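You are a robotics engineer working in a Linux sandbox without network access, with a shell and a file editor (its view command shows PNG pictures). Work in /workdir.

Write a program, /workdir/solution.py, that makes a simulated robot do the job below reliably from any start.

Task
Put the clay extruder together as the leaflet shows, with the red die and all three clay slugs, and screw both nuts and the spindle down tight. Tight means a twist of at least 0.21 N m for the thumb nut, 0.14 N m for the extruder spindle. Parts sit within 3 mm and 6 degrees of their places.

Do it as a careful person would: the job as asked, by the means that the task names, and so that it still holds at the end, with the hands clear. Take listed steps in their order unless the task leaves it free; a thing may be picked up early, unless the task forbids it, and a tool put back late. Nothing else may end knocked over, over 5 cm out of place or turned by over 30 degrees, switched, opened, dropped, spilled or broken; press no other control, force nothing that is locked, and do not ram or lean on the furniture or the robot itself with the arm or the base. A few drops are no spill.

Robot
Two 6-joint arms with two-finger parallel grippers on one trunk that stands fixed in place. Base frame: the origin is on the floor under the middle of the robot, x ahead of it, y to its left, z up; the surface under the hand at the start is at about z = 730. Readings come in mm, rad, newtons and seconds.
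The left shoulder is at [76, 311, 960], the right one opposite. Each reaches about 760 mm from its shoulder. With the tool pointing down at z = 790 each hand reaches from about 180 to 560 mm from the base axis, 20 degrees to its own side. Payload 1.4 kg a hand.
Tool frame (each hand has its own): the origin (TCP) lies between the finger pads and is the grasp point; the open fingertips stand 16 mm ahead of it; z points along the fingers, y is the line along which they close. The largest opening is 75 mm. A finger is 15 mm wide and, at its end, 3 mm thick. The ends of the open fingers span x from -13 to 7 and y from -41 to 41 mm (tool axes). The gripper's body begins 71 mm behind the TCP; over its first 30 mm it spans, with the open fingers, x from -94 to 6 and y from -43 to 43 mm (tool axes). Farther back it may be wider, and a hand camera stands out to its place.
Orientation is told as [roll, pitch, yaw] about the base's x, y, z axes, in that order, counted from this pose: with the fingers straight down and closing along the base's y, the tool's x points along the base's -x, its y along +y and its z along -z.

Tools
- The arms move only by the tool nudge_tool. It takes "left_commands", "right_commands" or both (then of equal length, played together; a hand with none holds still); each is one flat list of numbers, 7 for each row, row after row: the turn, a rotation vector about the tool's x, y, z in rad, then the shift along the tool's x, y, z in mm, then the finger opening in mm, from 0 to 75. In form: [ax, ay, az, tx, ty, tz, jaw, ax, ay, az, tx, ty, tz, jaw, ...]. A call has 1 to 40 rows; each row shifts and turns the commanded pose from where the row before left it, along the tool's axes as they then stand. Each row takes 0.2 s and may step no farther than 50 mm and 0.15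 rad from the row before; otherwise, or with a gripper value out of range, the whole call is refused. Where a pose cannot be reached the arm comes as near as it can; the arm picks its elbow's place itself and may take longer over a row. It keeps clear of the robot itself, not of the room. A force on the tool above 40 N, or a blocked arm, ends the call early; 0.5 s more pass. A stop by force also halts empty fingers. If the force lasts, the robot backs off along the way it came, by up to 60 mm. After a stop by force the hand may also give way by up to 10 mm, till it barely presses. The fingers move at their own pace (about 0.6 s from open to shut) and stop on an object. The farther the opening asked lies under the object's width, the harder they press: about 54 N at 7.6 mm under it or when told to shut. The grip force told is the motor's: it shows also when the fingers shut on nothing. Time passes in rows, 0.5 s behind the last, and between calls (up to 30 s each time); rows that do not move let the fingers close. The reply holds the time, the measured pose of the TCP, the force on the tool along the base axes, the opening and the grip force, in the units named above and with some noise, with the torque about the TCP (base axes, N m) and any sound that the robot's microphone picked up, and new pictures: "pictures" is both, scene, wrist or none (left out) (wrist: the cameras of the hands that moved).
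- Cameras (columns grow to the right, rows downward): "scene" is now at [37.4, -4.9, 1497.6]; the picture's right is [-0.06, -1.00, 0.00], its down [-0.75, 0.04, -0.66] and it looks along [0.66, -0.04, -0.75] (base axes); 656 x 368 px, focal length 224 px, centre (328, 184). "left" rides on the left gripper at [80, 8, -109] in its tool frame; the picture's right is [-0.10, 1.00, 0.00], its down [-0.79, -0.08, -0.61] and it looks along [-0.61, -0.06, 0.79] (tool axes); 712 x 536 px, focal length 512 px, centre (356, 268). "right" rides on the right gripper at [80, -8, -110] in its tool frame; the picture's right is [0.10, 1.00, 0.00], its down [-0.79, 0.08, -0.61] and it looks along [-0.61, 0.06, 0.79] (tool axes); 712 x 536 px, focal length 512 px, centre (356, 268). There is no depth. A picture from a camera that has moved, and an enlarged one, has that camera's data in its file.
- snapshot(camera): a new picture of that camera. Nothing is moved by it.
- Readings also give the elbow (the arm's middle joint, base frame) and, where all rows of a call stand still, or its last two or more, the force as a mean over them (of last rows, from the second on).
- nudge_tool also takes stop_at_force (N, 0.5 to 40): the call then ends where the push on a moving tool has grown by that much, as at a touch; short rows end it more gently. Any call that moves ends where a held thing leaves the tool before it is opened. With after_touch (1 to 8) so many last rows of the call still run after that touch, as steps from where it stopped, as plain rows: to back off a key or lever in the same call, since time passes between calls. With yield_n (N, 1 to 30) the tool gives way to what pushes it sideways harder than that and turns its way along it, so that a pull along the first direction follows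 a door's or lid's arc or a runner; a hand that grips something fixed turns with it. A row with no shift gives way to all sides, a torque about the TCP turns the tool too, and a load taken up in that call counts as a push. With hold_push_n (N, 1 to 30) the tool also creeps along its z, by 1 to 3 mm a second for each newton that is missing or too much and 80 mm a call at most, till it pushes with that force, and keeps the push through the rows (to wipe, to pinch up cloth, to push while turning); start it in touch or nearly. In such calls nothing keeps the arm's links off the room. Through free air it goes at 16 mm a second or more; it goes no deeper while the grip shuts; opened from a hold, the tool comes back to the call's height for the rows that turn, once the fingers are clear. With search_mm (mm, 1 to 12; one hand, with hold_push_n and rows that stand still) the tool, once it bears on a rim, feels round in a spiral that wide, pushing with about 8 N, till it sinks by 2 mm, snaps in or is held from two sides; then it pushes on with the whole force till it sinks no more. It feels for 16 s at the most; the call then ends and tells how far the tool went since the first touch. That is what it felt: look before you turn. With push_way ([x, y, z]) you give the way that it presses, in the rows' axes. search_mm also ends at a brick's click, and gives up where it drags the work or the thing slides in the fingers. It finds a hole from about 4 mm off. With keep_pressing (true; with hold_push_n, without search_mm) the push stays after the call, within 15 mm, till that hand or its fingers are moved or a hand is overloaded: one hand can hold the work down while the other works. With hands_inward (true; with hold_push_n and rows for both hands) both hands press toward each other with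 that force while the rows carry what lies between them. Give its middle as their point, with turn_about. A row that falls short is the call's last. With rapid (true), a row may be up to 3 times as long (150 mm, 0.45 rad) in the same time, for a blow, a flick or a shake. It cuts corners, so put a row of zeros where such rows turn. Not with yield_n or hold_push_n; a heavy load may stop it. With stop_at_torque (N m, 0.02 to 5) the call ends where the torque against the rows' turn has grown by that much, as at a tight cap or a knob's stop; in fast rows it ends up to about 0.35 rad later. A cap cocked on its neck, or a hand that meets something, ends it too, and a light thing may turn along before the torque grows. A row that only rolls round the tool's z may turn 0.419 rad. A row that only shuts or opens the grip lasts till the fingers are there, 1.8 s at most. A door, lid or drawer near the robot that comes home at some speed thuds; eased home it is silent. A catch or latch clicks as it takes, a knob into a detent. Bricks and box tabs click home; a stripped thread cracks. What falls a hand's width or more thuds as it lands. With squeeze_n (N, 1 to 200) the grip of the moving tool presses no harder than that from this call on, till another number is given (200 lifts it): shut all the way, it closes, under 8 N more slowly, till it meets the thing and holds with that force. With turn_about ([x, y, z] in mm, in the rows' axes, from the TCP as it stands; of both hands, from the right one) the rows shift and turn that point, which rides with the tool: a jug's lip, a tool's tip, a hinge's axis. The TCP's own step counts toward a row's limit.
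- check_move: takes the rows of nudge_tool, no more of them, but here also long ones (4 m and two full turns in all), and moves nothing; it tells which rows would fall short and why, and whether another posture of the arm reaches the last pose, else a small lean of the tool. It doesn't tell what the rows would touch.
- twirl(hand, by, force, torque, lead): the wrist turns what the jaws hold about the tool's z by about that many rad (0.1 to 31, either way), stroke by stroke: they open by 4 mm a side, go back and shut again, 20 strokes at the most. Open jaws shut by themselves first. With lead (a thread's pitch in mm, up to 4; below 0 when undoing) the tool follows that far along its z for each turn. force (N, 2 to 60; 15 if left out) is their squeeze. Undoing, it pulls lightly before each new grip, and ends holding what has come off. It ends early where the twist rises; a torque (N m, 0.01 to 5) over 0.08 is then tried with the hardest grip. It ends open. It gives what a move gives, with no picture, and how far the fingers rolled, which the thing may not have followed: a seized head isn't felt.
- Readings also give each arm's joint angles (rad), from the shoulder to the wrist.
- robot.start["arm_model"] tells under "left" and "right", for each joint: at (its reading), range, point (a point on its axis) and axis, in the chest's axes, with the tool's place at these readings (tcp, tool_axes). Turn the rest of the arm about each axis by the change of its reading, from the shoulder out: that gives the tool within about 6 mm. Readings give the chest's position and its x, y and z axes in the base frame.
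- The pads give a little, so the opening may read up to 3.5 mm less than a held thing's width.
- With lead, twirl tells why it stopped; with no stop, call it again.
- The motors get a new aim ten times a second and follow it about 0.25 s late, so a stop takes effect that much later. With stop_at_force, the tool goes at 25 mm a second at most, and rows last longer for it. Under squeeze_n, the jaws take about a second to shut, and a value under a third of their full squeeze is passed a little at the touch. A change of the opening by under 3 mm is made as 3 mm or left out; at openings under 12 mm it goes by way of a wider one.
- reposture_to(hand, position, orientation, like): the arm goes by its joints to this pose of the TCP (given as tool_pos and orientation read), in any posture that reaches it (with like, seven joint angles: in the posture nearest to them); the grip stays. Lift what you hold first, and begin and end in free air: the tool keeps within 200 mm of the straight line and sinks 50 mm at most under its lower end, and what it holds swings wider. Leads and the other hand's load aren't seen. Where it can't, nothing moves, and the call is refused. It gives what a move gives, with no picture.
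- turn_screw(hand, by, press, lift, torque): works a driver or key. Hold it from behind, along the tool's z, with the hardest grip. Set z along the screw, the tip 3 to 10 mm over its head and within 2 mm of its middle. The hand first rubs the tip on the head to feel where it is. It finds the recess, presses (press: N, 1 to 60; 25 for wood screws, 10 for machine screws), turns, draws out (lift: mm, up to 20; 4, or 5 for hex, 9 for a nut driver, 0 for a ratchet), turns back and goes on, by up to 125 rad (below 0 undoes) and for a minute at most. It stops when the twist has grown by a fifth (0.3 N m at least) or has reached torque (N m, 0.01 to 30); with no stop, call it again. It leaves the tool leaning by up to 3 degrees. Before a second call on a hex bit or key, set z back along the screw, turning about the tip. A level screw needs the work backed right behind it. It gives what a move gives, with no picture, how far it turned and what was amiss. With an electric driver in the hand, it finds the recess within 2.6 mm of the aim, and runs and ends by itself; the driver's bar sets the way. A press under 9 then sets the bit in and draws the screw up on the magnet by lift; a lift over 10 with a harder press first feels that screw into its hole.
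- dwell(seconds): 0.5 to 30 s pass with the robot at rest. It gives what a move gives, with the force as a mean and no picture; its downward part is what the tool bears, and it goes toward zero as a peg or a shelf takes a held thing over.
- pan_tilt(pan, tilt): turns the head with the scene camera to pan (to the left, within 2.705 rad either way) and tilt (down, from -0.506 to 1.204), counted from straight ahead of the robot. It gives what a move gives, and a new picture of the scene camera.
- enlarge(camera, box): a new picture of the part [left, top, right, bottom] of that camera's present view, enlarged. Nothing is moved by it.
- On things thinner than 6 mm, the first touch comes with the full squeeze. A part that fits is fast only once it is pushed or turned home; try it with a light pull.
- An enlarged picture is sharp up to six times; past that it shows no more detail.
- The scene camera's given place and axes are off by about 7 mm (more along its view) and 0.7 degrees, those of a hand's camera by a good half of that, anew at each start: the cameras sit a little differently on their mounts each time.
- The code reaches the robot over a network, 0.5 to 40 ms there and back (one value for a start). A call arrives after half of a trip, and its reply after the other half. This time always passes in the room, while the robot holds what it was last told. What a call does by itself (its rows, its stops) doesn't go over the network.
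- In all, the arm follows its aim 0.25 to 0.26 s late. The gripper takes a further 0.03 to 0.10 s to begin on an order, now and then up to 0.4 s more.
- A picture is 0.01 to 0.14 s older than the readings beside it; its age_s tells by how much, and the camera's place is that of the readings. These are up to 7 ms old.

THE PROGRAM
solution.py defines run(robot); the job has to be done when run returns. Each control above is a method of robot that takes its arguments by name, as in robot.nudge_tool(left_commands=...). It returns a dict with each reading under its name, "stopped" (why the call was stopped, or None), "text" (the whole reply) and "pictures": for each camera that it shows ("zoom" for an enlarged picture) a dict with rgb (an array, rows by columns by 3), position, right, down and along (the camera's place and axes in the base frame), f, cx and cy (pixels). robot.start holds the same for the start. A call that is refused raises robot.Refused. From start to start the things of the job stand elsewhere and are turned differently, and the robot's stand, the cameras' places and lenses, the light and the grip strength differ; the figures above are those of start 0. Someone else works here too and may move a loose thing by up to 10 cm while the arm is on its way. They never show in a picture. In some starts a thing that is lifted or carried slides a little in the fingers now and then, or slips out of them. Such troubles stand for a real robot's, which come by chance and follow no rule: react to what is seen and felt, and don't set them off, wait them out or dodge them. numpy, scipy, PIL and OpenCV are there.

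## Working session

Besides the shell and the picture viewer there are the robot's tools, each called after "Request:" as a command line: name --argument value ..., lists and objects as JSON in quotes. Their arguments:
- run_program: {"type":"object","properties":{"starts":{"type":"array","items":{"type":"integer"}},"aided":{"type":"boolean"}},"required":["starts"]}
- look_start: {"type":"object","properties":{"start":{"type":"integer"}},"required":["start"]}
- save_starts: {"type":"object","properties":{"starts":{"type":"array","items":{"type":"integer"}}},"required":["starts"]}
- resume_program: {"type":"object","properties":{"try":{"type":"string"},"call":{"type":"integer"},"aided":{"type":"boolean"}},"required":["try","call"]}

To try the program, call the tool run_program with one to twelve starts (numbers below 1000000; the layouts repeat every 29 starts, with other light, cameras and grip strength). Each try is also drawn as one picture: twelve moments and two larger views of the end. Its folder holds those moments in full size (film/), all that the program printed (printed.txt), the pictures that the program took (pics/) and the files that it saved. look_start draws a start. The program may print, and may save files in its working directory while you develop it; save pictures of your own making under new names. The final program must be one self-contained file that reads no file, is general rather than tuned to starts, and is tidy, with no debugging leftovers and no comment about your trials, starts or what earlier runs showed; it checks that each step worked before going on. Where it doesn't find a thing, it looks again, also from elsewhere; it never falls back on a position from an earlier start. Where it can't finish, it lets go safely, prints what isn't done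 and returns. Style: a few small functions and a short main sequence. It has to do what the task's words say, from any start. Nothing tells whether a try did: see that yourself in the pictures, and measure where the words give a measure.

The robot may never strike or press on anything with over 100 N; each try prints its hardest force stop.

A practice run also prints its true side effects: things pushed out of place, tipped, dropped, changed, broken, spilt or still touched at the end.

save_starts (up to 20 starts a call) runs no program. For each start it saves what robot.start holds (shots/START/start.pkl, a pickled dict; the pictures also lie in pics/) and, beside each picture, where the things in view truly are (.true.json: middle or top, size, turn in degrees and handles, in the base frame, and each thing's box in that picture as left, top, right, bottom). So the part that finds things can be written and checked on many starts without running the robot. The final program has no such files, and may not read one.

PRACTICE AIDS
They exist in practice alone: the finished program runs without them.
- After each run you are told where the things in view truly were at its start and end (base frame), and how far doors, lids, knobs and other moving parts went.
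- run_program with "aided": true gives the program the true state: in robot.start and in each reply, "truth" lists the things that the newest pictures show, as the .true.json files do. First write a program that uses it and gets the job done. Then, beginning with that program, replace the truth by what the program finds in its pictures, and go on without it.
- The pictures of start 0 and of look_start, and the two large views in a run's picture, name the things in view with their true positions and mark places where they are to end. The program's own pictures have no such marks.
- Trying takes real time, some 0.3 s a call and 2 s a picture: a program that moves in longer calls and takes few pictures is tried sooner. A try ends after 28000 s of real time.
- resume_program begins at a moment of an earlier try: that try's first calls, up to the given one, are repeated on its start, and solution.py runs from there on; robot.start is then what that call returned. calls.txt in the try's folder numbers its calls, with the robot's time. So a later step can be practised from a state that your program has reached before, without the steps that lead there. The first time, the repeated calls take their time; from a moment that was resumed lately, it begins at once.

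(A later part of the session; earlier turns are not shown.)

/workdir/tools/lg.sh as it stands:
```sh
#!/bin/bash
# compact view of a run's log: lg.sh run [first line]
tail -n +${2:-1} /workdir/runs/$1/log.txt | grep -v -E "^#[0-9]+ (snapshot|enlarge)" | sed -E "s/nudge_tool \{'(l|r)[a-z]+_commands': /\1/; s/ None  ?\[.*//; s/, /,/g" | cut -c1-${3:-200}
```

Request:
run_program --starts '[37,39,41,45,46,48,49,50,52,55,56,60]' --aided true

```text
start 37: the program ran to its end; ended at 1469 s after 923 calls; force stops 0; side effects: none; picture: runs/036_start37/film.png
truly, at the start (base frame, mm): extruder stand middle [420.0, 69.0, 834.0], turned -91.0 degrees; extruder die middle [429.0, 405.0, 746.0], turned -132.0 degrees; extruder barrel middle [337.0, 282.0, 784.0], turned 166.0 degrees; clay slug middle [564.0, 270.0, 741.0], turned 145.0 degrees; clay slug middle [460.0, 217.0, 753.0], turned -110.0 degrees; clay slug middle [488.0, 291.0, 753.0], turned 90.0 degrees; extruder piston middle [297.0, 38.0, 749.0], turned 148.0 degrees; extruder yoke middle [519.0, -148.0, 752.0], turned 157.0 degrees; thumb nut middle [524.0, 99.0, 751.0], turned -74.0 degrees; thumb nut middle [522.0, -6.0, 751.0], turned 82.0 degrees; extruder spindle middle [356.0, -288.0, 750.0], turned -126.0 degrees; extruder die middle [351.0, 363.0, 749.0], turned -91.0 degrees; extruder board middle [420.0, 69.0, 753.0], turned -91.0 degrees; extruder die middle [503.0, 360.0, 749.0], turned -91.0 degrees
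truly, at the end (base frame, mm): extruder stand middle [420.0, 69.0, 834.0], turned -91.0 degrees; extruder barrel middle [421.0, 69.0, 841.0], turned 101.0 degrees; clay slug middle [420.0, 70.0, 864.0], turned 118.0 degrees; clay slug middle [420.0, 68.0, 842.0], turned -128.0 degrees; extruder piston middle [421.0, 69.0, 886.0], turned 146.0 degrees; extruder yoke middle [420.0, 70.0, 912.0], turned -92.0 degrees; thumb nut middle [419.0, 13.0, 925.0], turned -82.0 degrees; thumb nut middle [421.0, 125.0, 925.0], turned 55.0 degrees; extruder spindle middle [420.0, 70.0, 949.0], turned -10.0 degrees; extruder die middle [351.0, 364.0, 749.0], turned -91.0 degrees; extruder die middle [503.0, 360.0, 749.0], turned -91.0 degrees; blue t-shirt middle [628.0, -525.0, 762.0], its own corners (two of the hem, then the upper outer ends) [[549.0, -530.0, 731.0], [621.0, -522.0, 731.0], [677.0, -624.0, 731.0], [573.0, -449.0, 731.0]], the middle of its top edge [712.0, -548.0, 735.0], 20% lying open
308 the piston isn't where it was
barrel[0, 1, 99]/0 slug[-1, 0, 122]/0 slug[1, 0, 100]/0 slug[0, 0, 78]/0 piston[0, 1, 144]/0 yoke[-1, 0, 170]/0 nut[56, 0, 183]/0 nut[-56, 0, 183]/0 spindle[-1, 0, 207]/0

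start 39: the program ran to its end; ended at 1478 s after 955 calls; force stops 0; side effects: none; picture: runs/036_start39/film.png
truly, at the start (base frame, mm): extruder stand middle [470.0, 15.0, 834.0], turned -90.0 degrees; extruder die middle [430.0, 374.0, 737.0], turned 86.0 degrees; extruder barrel middle [450.0, 224.0, 784.0], turned -84.0 degrees; clay slug middle [568.0, 138.0, 753.0], turned -56.0 degrees; clay slug middle [456.0, 144.0, 753.0], turned -107.0 degrees; clay slug middle [540.0, 208.0, 753.0], turned 59.0 degrees; extruder piston middle [374.0, 25.0, 753.0], turned -96.0 degrees; extruder yoke middle [573.0, -191.0, 752.0], turned 138.0 degrees; thumb nut middle [402.0, -114.0, 751.0], turned -70.0 degrees; thumb nut middle [348.0, -142.0, 742.0], turned -151.0 degrees; extruder spindle middle [428.0, -229.0, 757.0], turned 24.0 degrees; extruder die middle [394.0, 308.0, 749.0], turned -90.0 degrees; extruder board middle [470.0, 15.0, 753.0], turned -90.0 degrees; extruder die middle [546.0, 308.0, 749.0], turned -90.0 degrees
truly, at the end (base frame, mm): extruder stand middle [471.0, 15.0, 834.0], turned -90.0 degrees; extruder barrel middle [472.0, 16.0, 841.0], turned -130.0 degrees; clay slug middle [473.0, 15.0, 864.0], turned -64.0 degrees; clay slug middle [472.0, 16.0, 820.0], turned -120.0 degrees; clay slug middle [472.0, 16.0, 842.0], turned 45.0 degrees; extruder piston middle [472.0, 15.0, 886.0], turned -64.0 degrees; extruder yoke middle [472.0, 16.0, 912.0], turned -90.0 degrees; thumb nut middle [471.0, -41.0, 925.0], turned -95.0 degrees; thumb nut middle [471.0, 71.0, 925.0], turned -90.0 degrees; extruder spindle middle [472.0, 16.0, 949.0], turned -91.0 degrees; extruder die middle [395.0, 308.0, 749.0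], turned -90.0 degrees; extruder die middle [547.0, 308.0, 749.0], turned -90.0 degrees
die[-1, 1, 60]/0 barrel[-1, 1, 99]/0 slug[0, 2, 122]/0 slug[-1, 1, 78]/0 slug[-1, 1, 100]/0 piston[0, 1, 144]/0 yoke[-1, 1, 170]/0 nut[56, 0, 183]/0 nut[-56, 0, 183]/0 spindle[-1, 1, 207]/0

start 41: the program ran to its end; ended at 1428 s after 881 calls; force stops 0; side effects: none; picture: runs/036_start41/film.png
truly, at the start (base frame, mm): extruder stand middle [520.0, -35.0, 834.0], turned -90.0 degrees; extruder die middle [526.0, 339.0, 737.0], turned -83.0 degrees; extruder barrel middle [434.0, 184.0, 784.0], turned -20.0 degrees; clay slug middle [592.0, 100.0, 753.0], turned 122.0 degrees; clay slug middle [675.0, 155.0, 741.0], turned -51.0 degrees; clay slug middle [570.0, 170.0, 753.0], turned -90.0 degrees; extruder piston middle [419.0, 92.0, 753.0], turned 119.0 degrees; extruder yoke middle [531.0, -174.0, 752.0], turned 8.0 degrees; thumb nut middle [418.0, -13.0, 751.0], turned -1.0 degrees; thumb nut middle [615.0, -99.0, 751.0], turned -59.0 degrees; extruder spindle middle [587.0, -385.0, 751.0], turned -45.0 degrees; extruder board middle [520.0, -35.0, 753.0], turned -90.0 degrees; extruder die middle [444.0, 258.0, 749.0], turned -90.0 degrees
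truly, at the end (base frame, mm): extruder stand middle [521.0, -35.0, 834.0], turned -90.0 degrees; extruder barrel middle [522.0, -35.0, 841.0], turned -59.0 degrees; clay slug middle [522.0, -34.0, 842.0], turned 114.0 degrees; clay slug middle [521.0, -35.0, 864.0], turned -71.0 degrees; clay slug middle [521.0, -34.0, 820.0], turned -107.0 degrees; extruder piston middle [522.0, -35.0, 886.0], turned 108.0 degrees; extruder yoke middle [522.0, -34.0, 912.0], turned 90.0 degrees; thumb nut middle [521.0, -91.0, 925.0], turned -40.0 degrees; thumb nut middle [521.0, 21.0, 925.0], turned -110.0 degrees; extruder spindle middle [522.0, -34.0, 949.0], turned -177.0 degrees; extruder die middle [445.0, 258.0, 749.0], turned -90.0 degrees; extruder die middle [597.0, 258.0, 749.0], turned -90.0 degrees
die[-1, 0, 60]/0 barrel[0, 1, 99]/0 slug[-1, 1, 100]/0 slug[0, 0, 122]/0 slug[-1, 0, 78]/0 piston[0, 1, 144]/0 yoke[-1, 1, 170]/0 nut[56, 0, 183]/0 nut[-56, 0, 183]/0 spindle[-1, 1, 207]/0

start 45: the program ran to its end; ended at 1464 s after 923 calls; force stops 0; side effects: none; picture: runs/036_start45/film.png
truly, at the start (base frame, mm): extruder stand middle [470.0, -85.0, 834.0], turned -90.0 degrees; extruder die middle [426.0, 274.0, 737.0], turned 18.0 degrees; extruder barrel middle [507.0, 299.0, 772.0], turned 69.0 degrees; clay slug middle [427.0, 85.0, 753.0], turned 8.0 degrees; clay slug middle [485.0, 45.0, 753.0], turned -90.0 degrees; clay slug middle [617.0, 87.0, 741.0], turned -125.0 degrees; extruder piston middle [350.0, -132.0, 749.0], turned 101.0 degrees; extruder yoke middle [595.0, -235.0, 750.0], turned -152.0 degrees; thumb nut middle [392.0, -279.0, 751.0], turned 106.0 degrees; thumb nut middle [465.0, -230.0, 751.0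], turned 113.0 degrees; extruder spindle middle [473.0, -374.0, 757.0], turned 108.0 degrees; extruder die middle [394.0, 208.0, 749.0], turned -90.0 degrees; extruder board middle [470.0, -85.0, 753.0], turned -90.0 degrees; extruder die middle [546.0, 208.0, 749.0], turned -90.0 degrees
truly, at the end (base frame, mm): extruder stand middle [470.0, -85.0, 834.0], turned -90.0 degrees; extruder barrel middle [471.0, -86.0, 841.0], turned 85.0 degrees; clay slug middle [471.0, -86.0, 842.0], turned -96.0 degrees; clay slug middle [472.0, -86.0, 864.0], turned -138.0 degrees; extruder piston middle [472.0, -86.0, 886.0], turned -161.0 degrees; extruder yoke middle [471.0, -85.0, 912.0], turned -90.0 degrees; thumb nut middle [470.0, -141.0, 925.0], turned 102.0 degrees; thumb nut middle [470.0, -29.0, 925.0], turned 110.0 degrees; extruder spindle middle [471.0, -85.0, 949.0], turned -147.0 degrees; extruder die middle [394.0, 208.0, 749.0], turned -90.0 degrees; extruder die middle [546.0, 208.0, 749.0], turned -90.0 degrees
barrel[1, 1, 99]/0 slug[1, 2, 78]/0 slug[1, 1, 100]/0 slug[1, 2, 122]/0 piston[1, 2, 144]/0 yoke[0, 1, 170]/0 nut[56, 0, 183]/0 nut[-56, 0, 183]/0 spindle[0, 1, 207]/0

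start 46: the program ran to its end; ended at 1620 s after 1068 calls; force stops 0; side effects: none; picture: runs/036_start46/film.png
truly, at the start (base frame, mm): extruder stand middle [520.0, 56.0, 834.0], turned -21.0 degrees; extruder die middle [482.0, 435.0, 737.0], turned -124.0 degrees; extruder barrel middle [419.0, 274.0, 784.0], turned -65.0 degrees; clay slug middle [406.0, 195.0, 753.0], turned -90.0 degrees; clay slug middle [497.0, 191.0, 753.0], turned 164.0 degrees; clay slug middle [563.0, 185.0, 753.0], turned -15.0 degrees; extruder piston middle [410.0, -177.0, 753.0], turned -37.0 degrees; extruder yoke middle [571.0, -71.0, 752.0], turned -166.0 degrees; thumb nut middle [368.0, 136.0, 751.0], turned 97.0 degrees; thumb nut middle [460.0, -102.0, 751.0], turned -52.0 degrees; extruder spindle middle [435.0, -332.0, 745.0], turned -40.0 degrees; extruder die middle [396.0, 356.0, 749.0], turned -90.0 degrees; extruder die middle [548.0, 356.0, 749.0], turned -90.0 degrees
truly, at the end (base frame, mm): extruder stand middle [519.0, 54.0, 834.0], turned -24.0 degrees; extruder die middle [519.0, 55.0, 802.0], turned -167.0 degrees; extruder barrel middle [466.0, -27.0, 776.0], turned -28.0 degrees; clay slug middle [431.0, -75.0, 753.0], turned 22.0 degrees; clay slug middle [496.0, 22.0, 810.0], turned 148.0 degrees; clay slug middle [448.0, -51.0, 770.0], turned -37.0 degrees; extruder piston middle [371.0, -177.0, 753.0], turned 45.0 degrees; extruder yoke middle [520.0, 54.0, 912.0], turned 157.0 degrees; thumb nut middle [467.0, 77.0, 925.0], turned 70.0 degrees; thumb nut middle [570.0, 32.0, 925.0], turned -66.0 degrees; extruder spindle middle [520.0, 54.0, 949.0], turned -114.0 degrees; extruder die middle [396.0, 356.0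, 749.0], turned -90.0 degrees; extruder die middle [548.0, 356.0, 749.0], turned -90.0 degrees
die[0, 1, 60]/0 slug[-8, -39, 68]/39 yoke[1, 0, 170]/0 nut[-57, 0, 183]/0 nut[56, 1, 183]/0 spindle[1, 0, 207]/0

start 48: the program ran to its end; ended at 1489 s after 934 calls; force stops 0; side effects: none; picture: runs/036_start48/film.png
truly, at the start (base frame, mm): extruder stand middle [420.0, -35.0, 834.0], turned -90.0 degrees; extruder die middle [420.0, 258.0, 749.0], turned -90.0 degrees; extruder barrel middle [445.0, 340.0, 772.0], turned -64.0 degrees; clay slug middle [479.0, 185.0, 753.0], turned 150.0 degrees; clay slug middle [580.0, 113.0, 741.0], turned 5.0 degrees; clay slug middle [539.0, 52.0, 749.0], turned 36.0 degrees; extruder piston middle [301.0, -32.0, 750.0], turned -157.0 degrees; extruder yoke middle [524.0, -281.0, 752.0], turned -31.0 degrees; thumb nut middle [542.0, -146.0, 742.0], turned 95.0 degrees; thumb nut middle [325.0, -261.0, 751.0], turned -150.0 degrees; extruder spindle middle [353.0, -404.0, 750.0], turned 119.0 degrees; extruder board middle [420.0, -35.0, 753.0], turned -90.0 degrees; extruder die middle [344.0, 258.0, 749.0], turned -90.0 degrees; extruder die middle [496.0, 258.0, 749.0], turned -90.0 degrees
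truly, at the end (base frame, mm): extruder stand middle [421.0, -35.0, 834.0], turned -90.0 degrees; extruder barrel middle [422.0, -35.0, 841.0], turned -33.0 degrees; clay slug middle [421.0, -35.0, 820.0], turned 140.0 degrees; clay slug middle [422.0, -34.0, 842.0], turned -11.0 degrees; clay slug middle [422.0, -35.0, 864.0], turned 45.0 degrees; extruder piston middle [421.0, -35.0, 886.0], turned -82.0 degrees; extruder yoke middle [421.0, -35.0, 912.0], turned 89.0 degrees; thumb nut middle [421.0, 21.0, 925.0], turned 112.0 degrees; thumb nut middle [421.0, -91.0, 925.0], turned -137.0 degrees; extruder spindle middle [421.0, -35.0, 949.0], turned -138.0 degrees; extruder die middle [345.0, 258.0, 749.0], turned -90.0 degrees; extruder die middle [497.0, 258.0, 749.0], turned -90.0 degrees
die[0, 0, 60]/0 barrel[0, 1, 99]/0 slug[0, 0, 78]/0 slug[-1, 1, 100]/0 slug[0, 1, 122]/0 piston[0, 0, 144]/0 yoke[0, 0, 170]/0 nut[-56, 0, 183]/0 nut[56, 0, 183]/0 spindle[0, 0, 207]/0

start 49: the program ran to its end; ended at 1455 s after 945 calls; force stops 0; side effects: none; picture: runs/036_start49/film.png
truly, at the start (base frame, mm): extruder stand middle [438.0, -15.0, 834.0], turned -7.0 degrees; extruder die middle [448.0, 342.0, 737.0], turned -13.0 degrees; extruder barrel middle [385.0, 176.0, 784.0], turned -90.0 degrees; clay slug middle [355.0, 97.0, 753.0], turned -90.0 degrees; clay slug middle [554.0, 125.0, 741.0], turned -68.0 degrees; clay slug middle [466.0, 100.0, 753.0], turned -94.0 degrees; extruder piston middle [297.0, -233.0, 748.0], turned 121.0 degrees; extruder yoke middle [450.0, -182.0, 752.0], turned -127.0 degrees; thumb nut middle [347.0, -152.0, 751.0], turned -79.0 degrees; thumb nut middle [542.0, -182.0, 742.0],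 turned 68.0 degrees; extruder spindle middle [432.0, -365.0, 751.0], turned -127.0 degrees; extruder die middle [344.0, 258.0, 749.0], turned -90.0 degrees; extruder board middle [420.0, -35.0, 753.0], turned -90.0 degrees; extruder die middle [496.0, 258.0, 749.0], turned -90.0 degrees; leaflet middle [703.0, -150.0, 863.0], turned -97.0 degrees
truly, at the end (base frame, mm): extruder stand middle [438.0, -14.0, 834.0], turned -7.0 degrees; extruder barrel middle [439.0, -14.0, 841.0], turned -79.0 degrees; clay slug middle [440.0, -13.0, 842.0], turned -86.0 degrees; clay slug middle [439.0, -13.0, 864.0], turned -107.0 degrees; clay slug middle [440.0, -14.0, 820.0], turned -86.0 degrees; extruder piston middle [439.0, -13.0, 886.0], turned 35.0 degrees; extruder yoke middle [439.0, -14.0, 912.0], turned 173.0 degrees; thumb nut middle [494.0, -21.0, 925.0], turned -147.0 degrees; thumb nut middle [383.0, -8.0, 925.0], turned 29.0 degrees; extruder spindle middle [439.0, -14.0, 949.0], turned -144.0 degrees; extruder die middle [344.0, 258.0, 749.0], turned -90.0 degrees; extruder die middle [496.0, 258.0, 749.0], turned -90.0 degrees
424 the nut slipped out of the fingers
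barrel[1, 0, 99]/0 slug[2, 1, 100]/0 slug[1, 1, 122]/0 slug[2, 0, 78]/0 piston[1, 1, 144]/0 yoke[1, 0, 170]/0 nut[56, 0, 183]/0 nut[-55, -1, 183]/0 spindle[1, 0, 207]/0

start 50: the program ran to its end; ended at 1493 s after 973 calls; force stops 0; side effects: none; picture: runs/036_start50/film.png
truly, at the start (base frame, mm): extruder stand middle [470.0, 65.0, 834.0], turned -90.0 degrees; extruder die middle [488.0, 427.0, 737.0], turned 129.0 degrees; extruder barrel middle [435.0, 276.0, 784.0], turned -90.0 degrees; clay slug middle [590.0, 204.0, 749.0], turned -13.0 degrees; clay slug middle [522.0, 212.0, 753.0], turned 3.0 degrees; clay slug middle [424.0, 183.0, 753.0], turned 3.0 degrees; extruder piston middle [436.0, -131.0, 753.0], turned -155.0 degrees; extruder yoke middle [568.0, -152.0, 752.0], turned -164.0 degrees; thumb nut middle [433.0, -61.0, 751.0], turned 76.0 degrees; thumb nut middle [568.0, 140.0, 751.0], turned -21.0 degrees; extruder spindle middle [441.0, -291.0, 750.0], turned 42.0 degrees; extruder die middle [394.0, 358.0, 749.0], turned -90.0 degrees; extruder board middle [470.0, 65.0, 753.0], turned -90.0 degrees; extruder die middle [546.0, 358.0, 749.0], turned -90.0 degrees
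truly, at the end (base frame, mm): extruder stand middle [471.0, 65.0, 834.0], turned -90.0 degrees; extruder barrel middle [472.0, 64.0, 841.0], turned -149.0 degrees; clay slug middle [472.0, 64.0, 864.0], turned -4.0 degrees; clay slug middle [472.0, 66.0, 842.0], turned -17.0 degrees; clay slug middle [471.0, 63.0, 820.0], turned -15.0 degrees; extruder piston middle [472.0, 64.0, 886.0], turned -140.0 degrees; extruder yoke middle [472.0, 65.0, 912.0], turned -90.0 degrees; thumb nut middle [471.0, 9.0, 925.0], turned 54.0 degrees; thumb nut middle [471.0, 121.0, 925.0], turned -16.0 degrees; extruder spindle middle [472.0, 65.0, 949.0], turned -147.0 degrees; extruder die middle [395.0, 358.0, 749.0], turned -90.0 degrees; extruder die middle [547.0, 358.0, 749.0], turned -90.0 degrees
789 the spindle can't be put there with this grip
barrel[1, 1, 99]/0 slug[1, 1, 122]/0 slug[-1, 1, 100]/0 slug[2, 0, 78]/0 piston[1, 1, 144]/0 yoke[0, 1, 170]/0 nut[56, 0, 183]/0 nut[-56, 0, 183]/0 spindle[0, 1, 207]/0

start 52: the program ran to its end; ended at 1443 s after 922 calls; force stops 0; side effects: none; picture: runs/036_start52/film.png
truly, at the start (base frame, mm): extruder stand middle [494.0, 23.0, 834.0], turned 96.0 degrees; extruder die middle [456.0, 344.0, 749.0], turned 0.0 degrees; extruder barrel middle [502.0, 233.0, 784.0], turned -66.0 degrees; clay slug middle [490.0, 154.0, 753.0], turned -101.0 degrees; clay slug middle [608.0, 156.0, 741.0], turned 18.0 degrees; clay slug middle [395.0, 165.0, 753.0], turned 91.0 degrees; extruder piston middle [442.0, -163.0, 753.0], turned -133.0 degrees; extruder yoke middle [374.0, -3.0, 752.0], turned 80.0 degrees; thumb nut middle [508.0, -131.0, 751.0], turned 70.0 degrees; extruder spindle middle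 [360.0, -302.0, 751.0], turned -112.0 degrees; extruder die middle [394.0, 308.0, 749.0], turned -90.0 degrees; extruder board middle [470.0, 15.0, 753.0], turned -90.0 degrees; extruder die middle [546.0, 308.0, 749.0], turned -90.0 degrees
truly, at the end (base frame, mm): extruder stand middle [494.0, 23.0, 834.0], turned 95.0 degrees; extruder barrel middle [495.0, 23.0, 841.0], turned -35.0 degrees; clay slug middle [495.0, 22.0, 820.0], turned -103.0 degrees; clay slug middle [495.0, 24.0, 864.0], turned 5.0 degrees; extruder piston middle [496.0, 23.0, 886.0], turned -112.0 degrees; extruder yoke middle [495.0, 22.0, 912.0], turned 96.0 degrees; thumb nut middle [500.0, -33.0, 925.0], turned 101.0 degrees; thumb nut middle [489.0, 79.0, 925.0], turned 72.0 degrees; extruder spindle middle [495.0, 22.0, 949.0], turned -122.0 degrees; extruder die middle [394.0, 308.0, 749.0], turned -90.0 degrees; extruder die middle [546.0, 308.0, 749.0], turned -90.0 degrees
die[0, -1, 60]/0 barrel[0, -1, 99]/0 slug[-1, -1, 78]/0 slug[1, -1, 122]/0 slug[0, -3, 100]/0 piston[0, -2, 144]/0 yoke[-1, -1, 170]/0 nut[-56, -1, 183]/0 nut[56, 0, 183]/0 spindle[-1, -1, 207]/0

start 55: the program ran to its end; ended at 1212 s after 547 calls; force stops 0; side effects: none; picture: runs/036_start55/film.png
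truly, at the start (base frame, mm): extruder stand middle [470.0, 65.0, 834.0], turned -90.0 degrees; extruder die middle [470.0, 358.0, 749.0], turned -90.0 degrees; extruder barrel middle [435.0, 276.0, 784.0], turned -90.0 degrees; clay slug middle [616.0, 232.0, 741.0], turned -83.0 degrees; clay slug middle [588.0, 160.0, 749.0], turned -139.0 degrees; clay slug middle [489.0, 191.0, 753.0], turned -115.0 degrees; extruder piston middle [348.0, -44.0, 749.0], turned 56.0 degrees; extruder yoke middle [590.0, -83.0, 750.0], turned 59.0 degrees; thumb nut middle [497.0, -177.0, 751.0], turned -32.0 degrees; thumb nut middle [349.0, 16.0, 744.0], turned 29.0 degrees; extruder spindle middle [526.0, -250.0, 757.0], turned 8.0 degrees; extruder board middle [470.0, 65.0, 753.0], turned -90.0 degrees; extruder die middle [394.0, 358.0, 749.0], turned -90.0 degrees; extruder die middle [546.0, 358.0, 749.0], turned -90.0 degrees
truly, at the end (base frame, mm): extruder stand middle [470.0, 65.0, 834.0], turned -90.0 degrees; extruder barrel middle [471.0, 65.0, 841.0], turned -138.0 degrees; clay slug middle [471.0, 64.0, 864.0], turned -138.0 degrees; extruder piston middle [348.0, -44.0, 749.0], turned 56.0 degrees; extruder yoke middle [590.0, -83.0, 750.0], turned 59.0 degrees; thumb nut middle [497.0, -177.0, 751.0], turned -32.0 degrees; thumb nut middle [349.0, 16.0, 744.0], turned 29.0 degrees; extruder spindle middle [525.0, -244.0, 757.0], turned 66.0 degrees; extruder die middle [394.0, 358.0, 749.0], turned -90.0 degrees; extruder die middle [546.0, 358.0, 749.0], turned -90.0 degrees
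201 the slug isn't where it was
299 the slug doesn't sit in its place
311 the slug isn't where it was
351 the slug isn't to be found
390 the slug isn't to be found
429 the slug isn't to be found
468 the slug isn't to be found
507 the slug isn't to be found
546 the slug isn't to be found
Not done: third slug, piston, yoke, first nut, second nut, spindle (the slug isn't to be found).
barrel[0, 1, 99]/0 slug[1, 1, 122]/0

start 56: the program ran to its end; ended at 1481 s after 998 calls; force stops 0; side effects: none; picture: runs/036_start56/film.png
truly, at the start (base frame, mm): extruder stand middle [538.0, -100.0, 833.0], turned 178.0 degrees; extruder die middle [504.0, 348.0, 737.0], turned 97.0 degrees; extruder barrel middle [469.0, 278.0, 784.0], turned -2.0 degrees; clay slug middle [402.0, 84.0, 753.0], turned 145.0 degrees; clay slug middle [485.0, 95.0, 753.0], turned -90.0 degrees; clay slug middle [579.0, 100.0, 753.0], turned 146.0 degrees; extruder piston middle [384.0, -211.0, 753.0], turned -31.0 degrees; extruder yoke middle [561.0, -267.0, 752.0], turned -113.0 degrees; thumb nut middle [482.0, -193.0, 751.0], turned -23.0 degrees; thumb nut middle [385.0, -122.0, 751.0], turned -170.0 degrees; extruder spindle middle [417.0, -291.0, 757.0], turned 20.0 degrees; extruder die middle [394.0, 258.0, 749.0], turned -90.0 degrees; extruder board middle [470.0, -35.0, 753.0], turned -90.0 degrees; extruder die middle [546.0, 258.0, 749.0], turned -90.0 degrees
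truly, at the end (base frame, mm): extruder stand middle [538.0, -101.0, 833.0], turned 175.0 degrees; extruder barrel middle [540.0, -101.0, 840.0], turned -42.0 degrees; extruder piston middle [541.0, -101.0, 885.0], turned -12.0 degrees; extruder yoke middle [541.0, -102.0, 911.0], turned 175.0 degrees; thumb nut middle [484.0, -97.0, 925.0], turned -34.0 degrees; thumb nut middle [596.0, -106.0, 923.0], turned 146.0 degrees; extruder spindle middle [541.0, -102.0, 948.0], turned -63.0 degrees; extruder die middle [394.0, 258.0, 749.0], turned -90.0 degrees; extruder die middle [546.0, 258.0, 749.0], turned -90.0 degrees
barrel[-2, 0, 99]/1 slug[-3, 0, 122]/1 piston[-3, 0, 144]/1 yoke[-3, 1, 170]/1 nut[54, 1, 184]/1 nut[-58, 0, 182]/1 spindle[-3, 1, 207]/1

start 60: the program ran to its end; ended at 1522 s after 974 calls; force stops 0; side effects: none; picture: runs/036_start60/film.png
truly, at the start (base frame, mm): extruder stand middle [520.0, -35.0, 834.0], turned -90.0 degrees; extruder die middle [477.0, 348.0, 737.0], turned -23.0 degrees; extruder barrel middle [565.0, 181.0, 784.0], turned 109.0 degrees; clay slug middle [430.0, 48.0, 753.0], turned -28.0 degrees; clay slug middle [451.0, 149.0, 753.0], turned -111.0 degrees; clay slug middle [643.0, 152.0, 748.0], turned -139.0 degrees; extruder piston middle [400.0, -227.0, 749.0], turned 80.0 degrees; extruder yoke middle [618.0, -233.0, 752.0], turned 9.0 degrees; thumb nut middle [429.0, -70.0, 751.0], turned 113.0 degrees; thumb nut middle [641.0, -25.0, 744.0], turned 118.0 degrees; extruder spindle middle [561.0, -382.0, 751.0], turned -73.0 degrees; extruder die middle [444.0, 258.0, 749.0], turned -90.0 degrees; extruder board middle [520.0, -35.0, 753.0], turned -90.0 degrees; extruder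 die middle [596.0, 258.0, 749.0], turned -90.0 degrees
truly, at the end (base frame, mm): extruder stand middle [520.0, -36.0, 834.0], turned -92.0 degrees; extruder barrel middle [521.0, -36.0, 841.0], turned 103.0 degrees; clay slug middle [521.0, -36.0, 820.0], turned -29.0 degrees; clay slug middle [521.0, -37.0, 864.0], turned -154.0 degrees; extruder piston middle [521.0, -36.0, 886.0], turned 129.0 degrees; extruder yoke middle [521.0, -36.0, 912.0], turned 88.0 degrees; thumb nut middle [521.0, 20.0, 925.0], turned 87.0 degrees; thumb nut middle [518.0, -92.0, 925.0], turned 50.0 degrees; extruder spindle middle [521.0, -36.0, 949.0], turned -163.0 degrees; extruder die middle [445.0, 258.0, 749.0], turned -90.0 degrees; extruder die middle [597.0, 258.0, 749.0], turned -90.0 degrees
barrel[0, 1, 99]/0 slug[0, 1, 78]/0 slug[0, 2, 100]/0 slug[1, 1, 122]/0 piston[0, 1, 144]/0 yoke[0, 1, 170]/0 nut[-56, -1, 183]/0 nut[56, 0, 183]/0 spindle[0, 1, 207]/0
```

```bash
cd /workdir; grep -n -E "CHECKPOINT|TROUBLE|LOST|  part " runs/036_start46/log.txt | cut -c1-170
```

```text
123:CHECKPOINT red die 48 79
185:CHECKPOINT taken 72 85
253:  part 0.93 OFF [ 0.72 -0.31  0.64] TRUE [ 1. -1.  0.] yaw -165.0 tilt 0 stand ([520.0, 56.0, 834.0], -21.0, 0)
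254:CHECKPOINT mounted 100 95
255:CHECKPOINT barrel 100 95
308:CHECKPOINT taken 128 101
363:  part 0.9 OFF [ 1.08 -0.09  0.1 ] TRUE [ 1. -0.  0.] yaw -71.0 tilt 0 stand ([520.0, 56.0, 834.0], -21.0, 0)
364:CHECKPOINT mounted 153 110
365:CHECKPOINT first slug 153 110
423:CHECKPOINT taken 180 117
504:  part 0.18 OFF [ 0.35 -0.03  0.3 ] TRUE [  2.  -0. -66.] yaw 151.0 tilt 0 stand ([520.0, 56.0, 834.0], -21.0, 0)
505:CHECKPOINT mounted 215 131
506:CHECKPOINT second slug 215 131
560:CHECKPOINT taken 239 137
620:  part 0.31 OFF [2.39 4.22 1.74] TRUE [  1.  -1. -44.] yaw -28.0 tilt 0 stand ([520.0, 56.0, 834.0], -21.0, 0)
621:CHECKPOINT mounted 265 150
622:CHECKPOINT third slug 265 150
675:CHECKPOINT taken 290 156
726:  part 0.22 OFF [ 2.74 -4.68  0.64] TRUE [  1.   1. -22.] yaw -106.0 tilt 0 stand ([520.0, 56.0, 834.0], -21.0, 0)
727:CHECKPOINT mounted 313 165
728:CHECKPOINT piston 313 165
781:CHECKPOINT taken 340 172
832:  part 0.8 OFF [ 1.44 -0.59  0.92] TRUE [ 2.  -0.  -0.5] yaw -17.0 tilt 0 stand ([520.0, 56.0, 834.0], -21.0, 0)
833:CHECKPOINT mounted 365 180
834:CHECKPOINT yoke 365 180
882:CHECKPOINT taken 391 185
961:  part 0.94 OFF [ 0.95 -0.06  0.05] TRUE [ 1.   0.  -0.1] yaw 159.0 tilt 0 stand ([520.0, 56.0, 834.0], -21.0, 0)
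962:CHECKPOINT mounted 427 199
963:CHECKPOINT first nut 427 199
1011:CHECKPOINT taken 453 205
1058:  part 0.81 OFF [1.42 0.14 0.54] TRUE [ 0.3 -0.1  0.1] yaw 96.0 tilt 0 stand ([520.0, 56.0, 834.0], -21.0, 0)
1059:CHECKPOINT mounted 475 218
1254:  part 0.78 OFF [ 1.17 -0.01  1.03] TRUE [-0.7 -0.1 -0.4] yaw 73.0 tilt 0 stand ([521.0, 55.0, 834.0], -21.0, 0)
1255:CHECKPOINT second nut 591 230
1302:CHECKPOINT taken 618 236
1371:  part 0.83 OFF [ 0.59 -0.12  0.45] TRUE [-0.3  0.1  0.1] yaw -40.0 tilt 0 stand ([521.0, 55.0, 834.0], -21.0, 0)
1372:CHECKPOINT mounted 650 251
1638:  part 0.82 OFF [0.65 0.01 0.84] TRUE [-0.3  0.1 -0.3] yaw -64.0 tilt 0 stand ([521.0, 55.0, 834.0], -21.0, 0)
1639:CHECKPOINT spindle 809 264
1683:CHECKPOINT taken 833 268
1893:  part 0.88 OFF [ 1.57 -0.05  0.85] TRUE [ 1.  -0.  -0.5] yaw -112.0 tilt 0 stand ([521.0, 55.0, 834.0], -21.0, 0)
1894:CHECKPOINT mounted 934 349
2114:  part 0.67 OFF [ 0.33 -0.32  0.03] TRUE [ 1.  -0.  -0.9] yaw -111.0 tilt 0 stand ([518.0, 54.0, 834.0], -23.0, 0)
```

View /workdir/runs/036_start46/film.png

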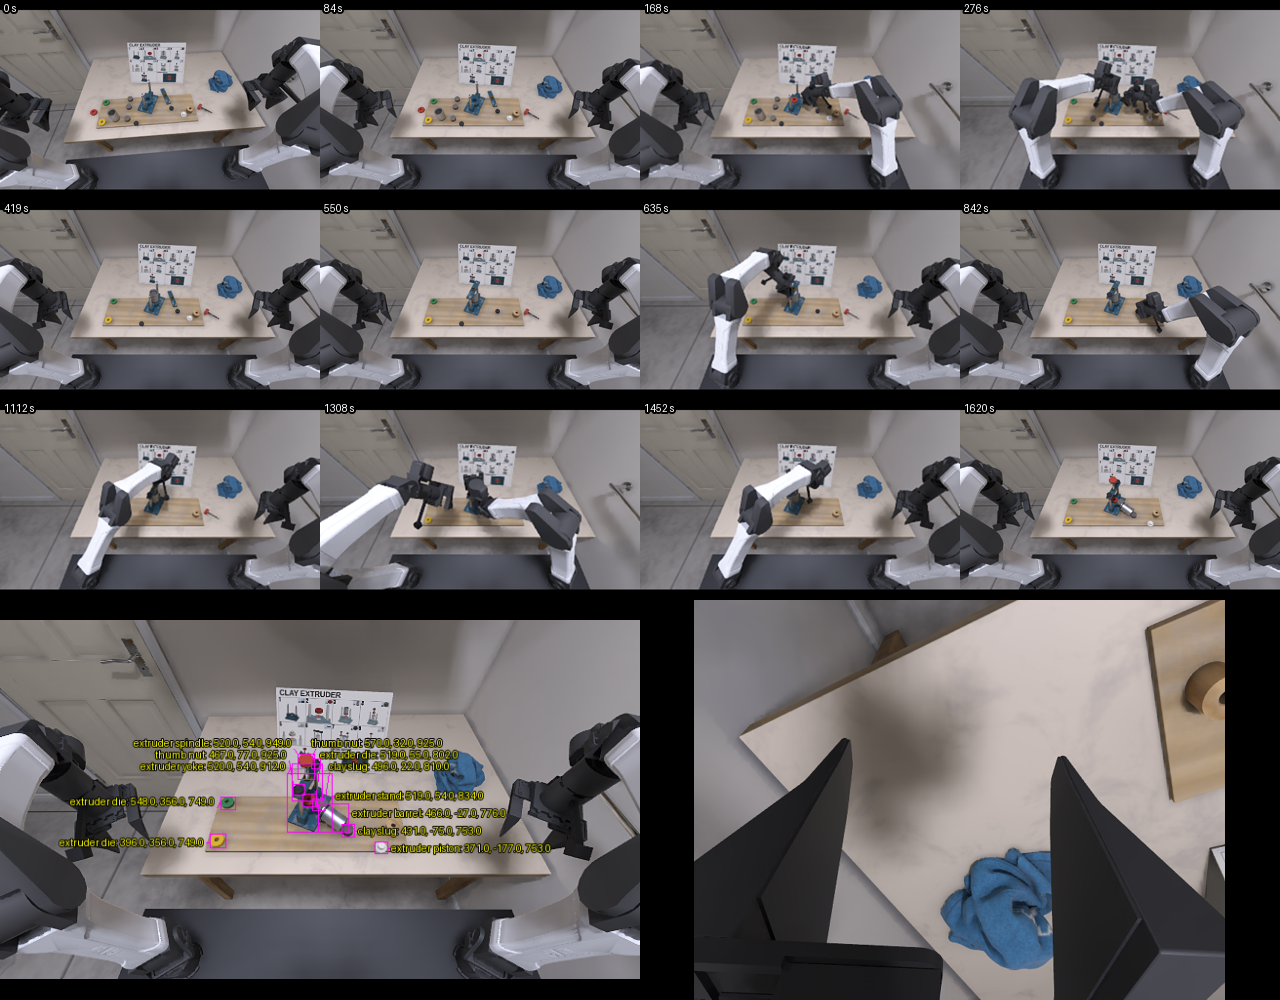

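```bash
cd /workdir; tools/lg.sh 036_start46 1683 150 | grep -v -E "follow|seed|watch|errors" | sed -E 's/ stand \(.*//' | awk 'NR<125' | grep -vE "^  (anchor|lower)" 
```

```text
CHECKPOINT taken 833 268
#834 r19} t=1171.2 [505.5,55.0,1056.2] F[0.8,-0.4,-0.6] M[-0.02,0.04,0.02] o=44.4 g=57.2
  load 0.75 [ 0.08 -0.69  0.01 -0.01 -0.06 -0.36]
#843 r4} t=1175.0 [504.6,54.0,1036.4] F[-0.2,0.4,-0.4] M[0.0,0.02,0.0] o=44.4 g=56.6
  load 0.75 [ 0.04 -0.2   0.08 -0.02 -0.08 -0.12]
#845 l1} t=1176.9 [273.3,430.4,1001.6] F[0.2,1.0,0.0] M[-0.04,0.0,0.01] o=74.7 g=0.2
#846 l17} t=1182.2 [499.3,172.3,925.8] F[-0.9,-0.9,-0.3] M[0.02,-0.02,0.02] o=74.7 g=0.0
#848 l12} t=1187.6 [359.4,176.9,938.6] F[0.8,-0.2,-0.1] M[-0.02,0.02,-0.03] o=74.7 g=0.0
  load2 0.73 [ 0.21 -1.74  2.62 -0.41  0.03  0.11] OFF [ 3.36 22.33  0.55] TRUE [ 2.  -0.  22.5] yaw -111.0 tilt 0
#850 r2} t=1191.0 [502.9,54.7,1032.7] F[0.0,0.1,-0.8] M[-0.01,0.01,-0.02] o=44.4 g=56.8
  load 0.75 [ 0.07 -0.37 -0.07 -0.05 -0.02 -0.21]
#852 l13} t=1196.8 [512.3,171.7,942.0] F[-1.4,-0.1,-0.3] M[0.0,0.0,0.01] o=74.7 g=0.1
#854 l13} t=1202.1 [335.8,184.1,1023.9] F[0.6,0.6,0.4] M[-0.02,0.02,0.01] o=74.7 g=0.0
  load2 0.76 [-1.37 -2.07  2.93 -0.72  0.62  0.4 ] OFF [ 2.36 20.09  0.36] TRUE [ 1.  -0.  18.5] yaw -111.0 tilt 0
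#856 r4,'stop_at_force': 9.0} t=1205.9 [501.1,58.1,1025.9] F[-0.9,-0.2,-0.6] M[0.01,-0.01,0.04] o=44.4 g=56.6
#857 r1,'stop_at_force': 9.0} t=1206.7 [500.7,58.0,1025.6] F[-0.6,0.0,-0.5] M[0.0,0.02,0.01] o=44.4 g=56.6
#858 r1,'stop_at_force': 9.0} t=1207.4 [501.3,56.3,1024.0] F[-1.3,0.4,-0.9] M[-0.02,0.05,0.0] o=44.4 g=57.0
#859 r1,'stop_at_force': 9.0} t=1208.1 [500.9,56.7,1024.4] F[0.0,-0.5,-1.4] M[0.01,0.02,-0.02] o=44.4 g=57.0
#860 r5,'stop_at_force': 9.0} t=1209.6 [502.0,57.0,1021.4] F[-0.3,-1.6,-0.9] M[0.0,0.0,0.03] o=44.4 g=56.9
#861 r5,'stop_at_force': 9.0} t=1211.2 [501.8,56.4,1013.0] F[2.8,-0.1,0.0] M[-0.11,0.18,0.05] o=44.4 g=57.0
#862 r1} t=1211.9 [502.2,56.5,1013.9] F[-0.1,-1.4,-3.8] M[0.08,-0.16,0.02] o=44.4 g=56.7
  load 0.75 [ 0.    0.27 -0.04  0.23  0.12  0.14]
#864 l12} t=1217.7 [475.5,175.2,930.1] F[0.9,-0.1,0.9] M[0.03,0.04,0.0] o=74.7 g=0.1
#866 l15} t=1223.1 [366.9,165.7,1016.7] F[0.0,0.7,-1.0] M[-0.02,0.03,0.0] o=74.7 g=0.0
  load2 0.74 [-0.21 -3.58  3.7   3.14  0.01 -0.1 ] OFF [2.53 0.17 0.5 ] TRUE [ 1.  -0.  -0.5] yaw -112.0 tilt 0
#868 r7} t=1227.3 [501.9,57.3,1030.7] F[-0.2,0.1,-1.7] M[0.03,0.0,0.02] o=44.4 g=56.4
  load 0.75 [-0.03  0.02  2.22  0.01 -1.34  0.01]
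#870 l12} t=1232.1 [503.6,172.0,959.1] F[-1.3,0.0,0.4] M[0.01,0.0,0.0] o=74.7 g=0.1
#872 l19} t=1237.9 [398.4,154.8,948.1] F[0.4,-0.2,0.3] M[-0.02,-0.02,0.0] o=74.7 g=0.0
  load2 0.66 [-1.08 -1.53  2.94  4.58  0.2   0.41] OFF [ 2.96 17.8   1.37] TRUE [ 1.   3.  17.5] yaw -111.0 tilt 1
#874 r3,'stop_at_force': 9.0} t=1240.9 [500.6,55.8,1027.3] F[1.0,0.4,-2.1] M[-0.01,-0.03,0.02] o=44.4 g=57.2
#875 r1,'stop_at_force': 9.0} t=1241.6 [501.1,57.1,1027.9] F[-1.2,-1.7,-0.9] M[-0.02,0.02,0.04] o=44.4 g=57.2
#876 r1,'stop_at_force': 9.0} t=1242.3 [501.4,57.1,1026.6] F[-0.2,-0.3,-0.6] M[-0.01,0.01,-0.03] o=44.4 g=56.9
#877 r6,'stop_at_force': 9.0} t=1244.0 [503.9,55.7,1018.2] F[0.4,-0.1,-0.6] M[0.0,0.02,-0.01] o=44.4 g=57.4
#878 r4,'stop_at_force': 9.0} t=1245.4 [504.2,55.2,1013.0] F[-1.9,-0.3,1.0] M[-0.12,0.15,0.04] o=44.4 g=56.7
#879 r1} t=1246.1 [504.2,55.1,1013.1] F[-0.9,0.2,0.4] M[-0.1,0.11,0.04] o=44.4 g=56.3
  load 0.74 [ 0.13 -0.14 -0.22  0.2   0.08 -0.05]
#881 l11} t=1251.5 [501.6,165.8,930.7] F[-1.2,0.1,1.1] M[-0.02,0.07,0.0] o=74.7 g=0.0
#883 l14} t=1257.0 [341.1,182.8,1038.7] F[1.2,-0.4,1.4] M[0.01,-0.02,-0.02] o=74.7 g=0.1
  load2 0.74 [-2.2  -2.03  1.93  3.44  0.46  0.27] OFF [2.73 0.96 0.06] TRUE [ 1.  -0.  -0.5] yaw -111.0 tilt 0
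#885 r7} t=1261.2 [502.3,56.4,1030.1] F[0.7,-0.7,-0.7] M[0.03,-0.03,0.01] o=44.4 g=56.3
  load 0.75 [-0.09  0.3   2.66  0.33 -1.56  0.18]
#887 l17} t=1267.8 [487.4,169.7,927.7] F[-0.6,0.8,1.1] M[0.02,0.02,0.01] o=74.7 g=0.1
#889 l16} t=1273.5 [355.1,155.5,1065.9] F[0.3,0.0,-0.4] M[0.01,-0.02,0.02] o=74.7 g=0.0
  load2 0.74 [-0.57 -0.65  2.89  2.06  0.17  0.09] OFF [ 3.32 16.29  1.5 ] TRUE [ 1.   2.  16.5] yaw -111.0 tilt 1
#891 r2} t=1276.5 [502.6,54.8,1032.5] F[-0.9,-0.5,-1.9] M[0.06,-0.02,-0.03] o=44.4 g=56.3
  load 0.75 [ 0.03 -0.05  0.11 -0.07 -0.11 -0.03]
#893 l17} t=1282.9 [516.4,165.6,950.4] F[0.2,0.6,-0.4] M[0.0,0.0,-0.03] o=74.7 g=0.0
#895 l19} t=1288.9 [353.9,168.7,1019.2] F[-1.8,0.4,0.0] M[-0.06,0.05,-0.04] o=74.7 g=0.0
  load2 0.74 [-1.46 -1.44  1.78  2.92  0.4   0.4 ] OFF [ 1.69 19.31  0.21] TRUE [-1.   1.  18.5] yaw -111.0 tilt 0
#897 r4,'stop_at_force': 9.0} t=1292.7 [502.0,57.0,1028.3] F[0.1,0.7,-0.8] M[-0.01,0.02,0.01] o=44.4 g=56.6
#898 r2,'stop_at_force': 9.0} t=1293.6 [503.4,55.3,1025.0] F[-1.0,-0.5,-0.8] M[0.0,-0.03,-0.03] o=44.4 g=56.7
#899 r4,'stop_at_force': 9.0} t=1294.9 [505.3,55.9,1021.7] F[-0.6,-0.2,0.8] M[-0.03,0.1,-0.01] o=44.4 g=56.7
#900 r5,'stop_at_force': 9.0} t=1296.4 [504.2,54.8,1013.6] F[-2.0,-0.3,0.4] M[-0.07,0.1,-0.01] o=44.4 g=56.5
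#901 r1} t=1297.2 [504.7,54.3,1013.9] F[-1.1,-0.8,-1.0] M[-0.03,0.07,0.0] o=44.4 g=56.9
  load 0.74 [ 0.13  0.   -1.14 -0.05  0.66 -0.  ]
#903 l15} t=1303.0 [513.4,169.8,947.4] F[-0.3,0.2,1.0] M[0.0,0.0,0.02] o=74.7 g=0.1
#905 l13} t=1307.7 [351.8,180.9,1002.6] F[1.1,0.1,-0.2] M[-0.06,0.0,-0.01] o=74.7 g=0.0
  load2 0.73 [-1.16 -0.56  1.34  2.63  0.3   0.51] OFF [2.15 0.5  0.35] TRUE [ 1.  -0.  -0.5] yaw -112.0 tilt 0
#907 r7} t=1311.9 [505.2,55.7,1031.2] F[0.4,0.2,-1.2] M[0.03,0.0,0.01] o=44.4 g=57.0
  load 0.74 [-0.23  0.1   2.65  0.03 -1.57  0.07]
#909 l15} t=1318.2 [506.5,169.3,964.2] F[0.9,0.9,0.2] M[-0.02,0.01,0.01] o=74.7 g=0.0
#911 l12} t=1323.2 [345.3,175.2,1011.5] F[0.6,0.1,0.2] M[0.02,0.02,-0.04] o=74.7 g=0.1
  load2 0.75 [-0.64 -0.82  2.06  1.9   0.24  0.38] OFF [ 4.68 17.31  1.44] TRUE [ 3.   2.  17.5] yaw -112.0 tilt 1
#913 r2} t=1326.4 [502.5,55.9,1032.2] F[0.3,0.1,-0.7] M[0.02,0.0,-0.03] o=44.4 g=56.4
  load 0.74 [-0.01  0.17  0.   -0.01  0.01  0.08]
#915 l20} t=1333.6 [500.8,177.2,966.8] F[0.1,0.3,1.5] M[0.02,-0.04,-0.01] o=74.7 g=0.2
#917 l13} t=1338.6 [388.8,167.2,939.4] F[0.0,-0.1,-0.3] M[0.0,0.03,-0.01] o=74.7 g=0.1
  load2 0.73 [-1.13 -1.88  2.69  2.93  0.28  0.48] OFF [ 1.19 18.56  0.07] TRUE [-0.   1.  18.5] yaw -112.0 tilt 0
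#919 r3,'stop_at_force': 9.0} t=1342.1 [501.4,57.7,1027.9] F[0.0,0.2,-1.0] M[-0.01,0.01,0.04] o=44.4 g=56.5
#920 r6,'stop_at_force': 9.0} t=1343.8 [502.2,57.5,1021.7] F[-0.4,-0.4,-0.5] M[-0.07,0.03,-0.01] o=44.4 g=56.8
#921 r4,'stop_at_force': 9.0} t=1345.1 [503.2,56.0,1013.7] F[-0.1,-0.6,1.8] M[-0.08,0.15,-0.05] o=44.4 g=56.1
```

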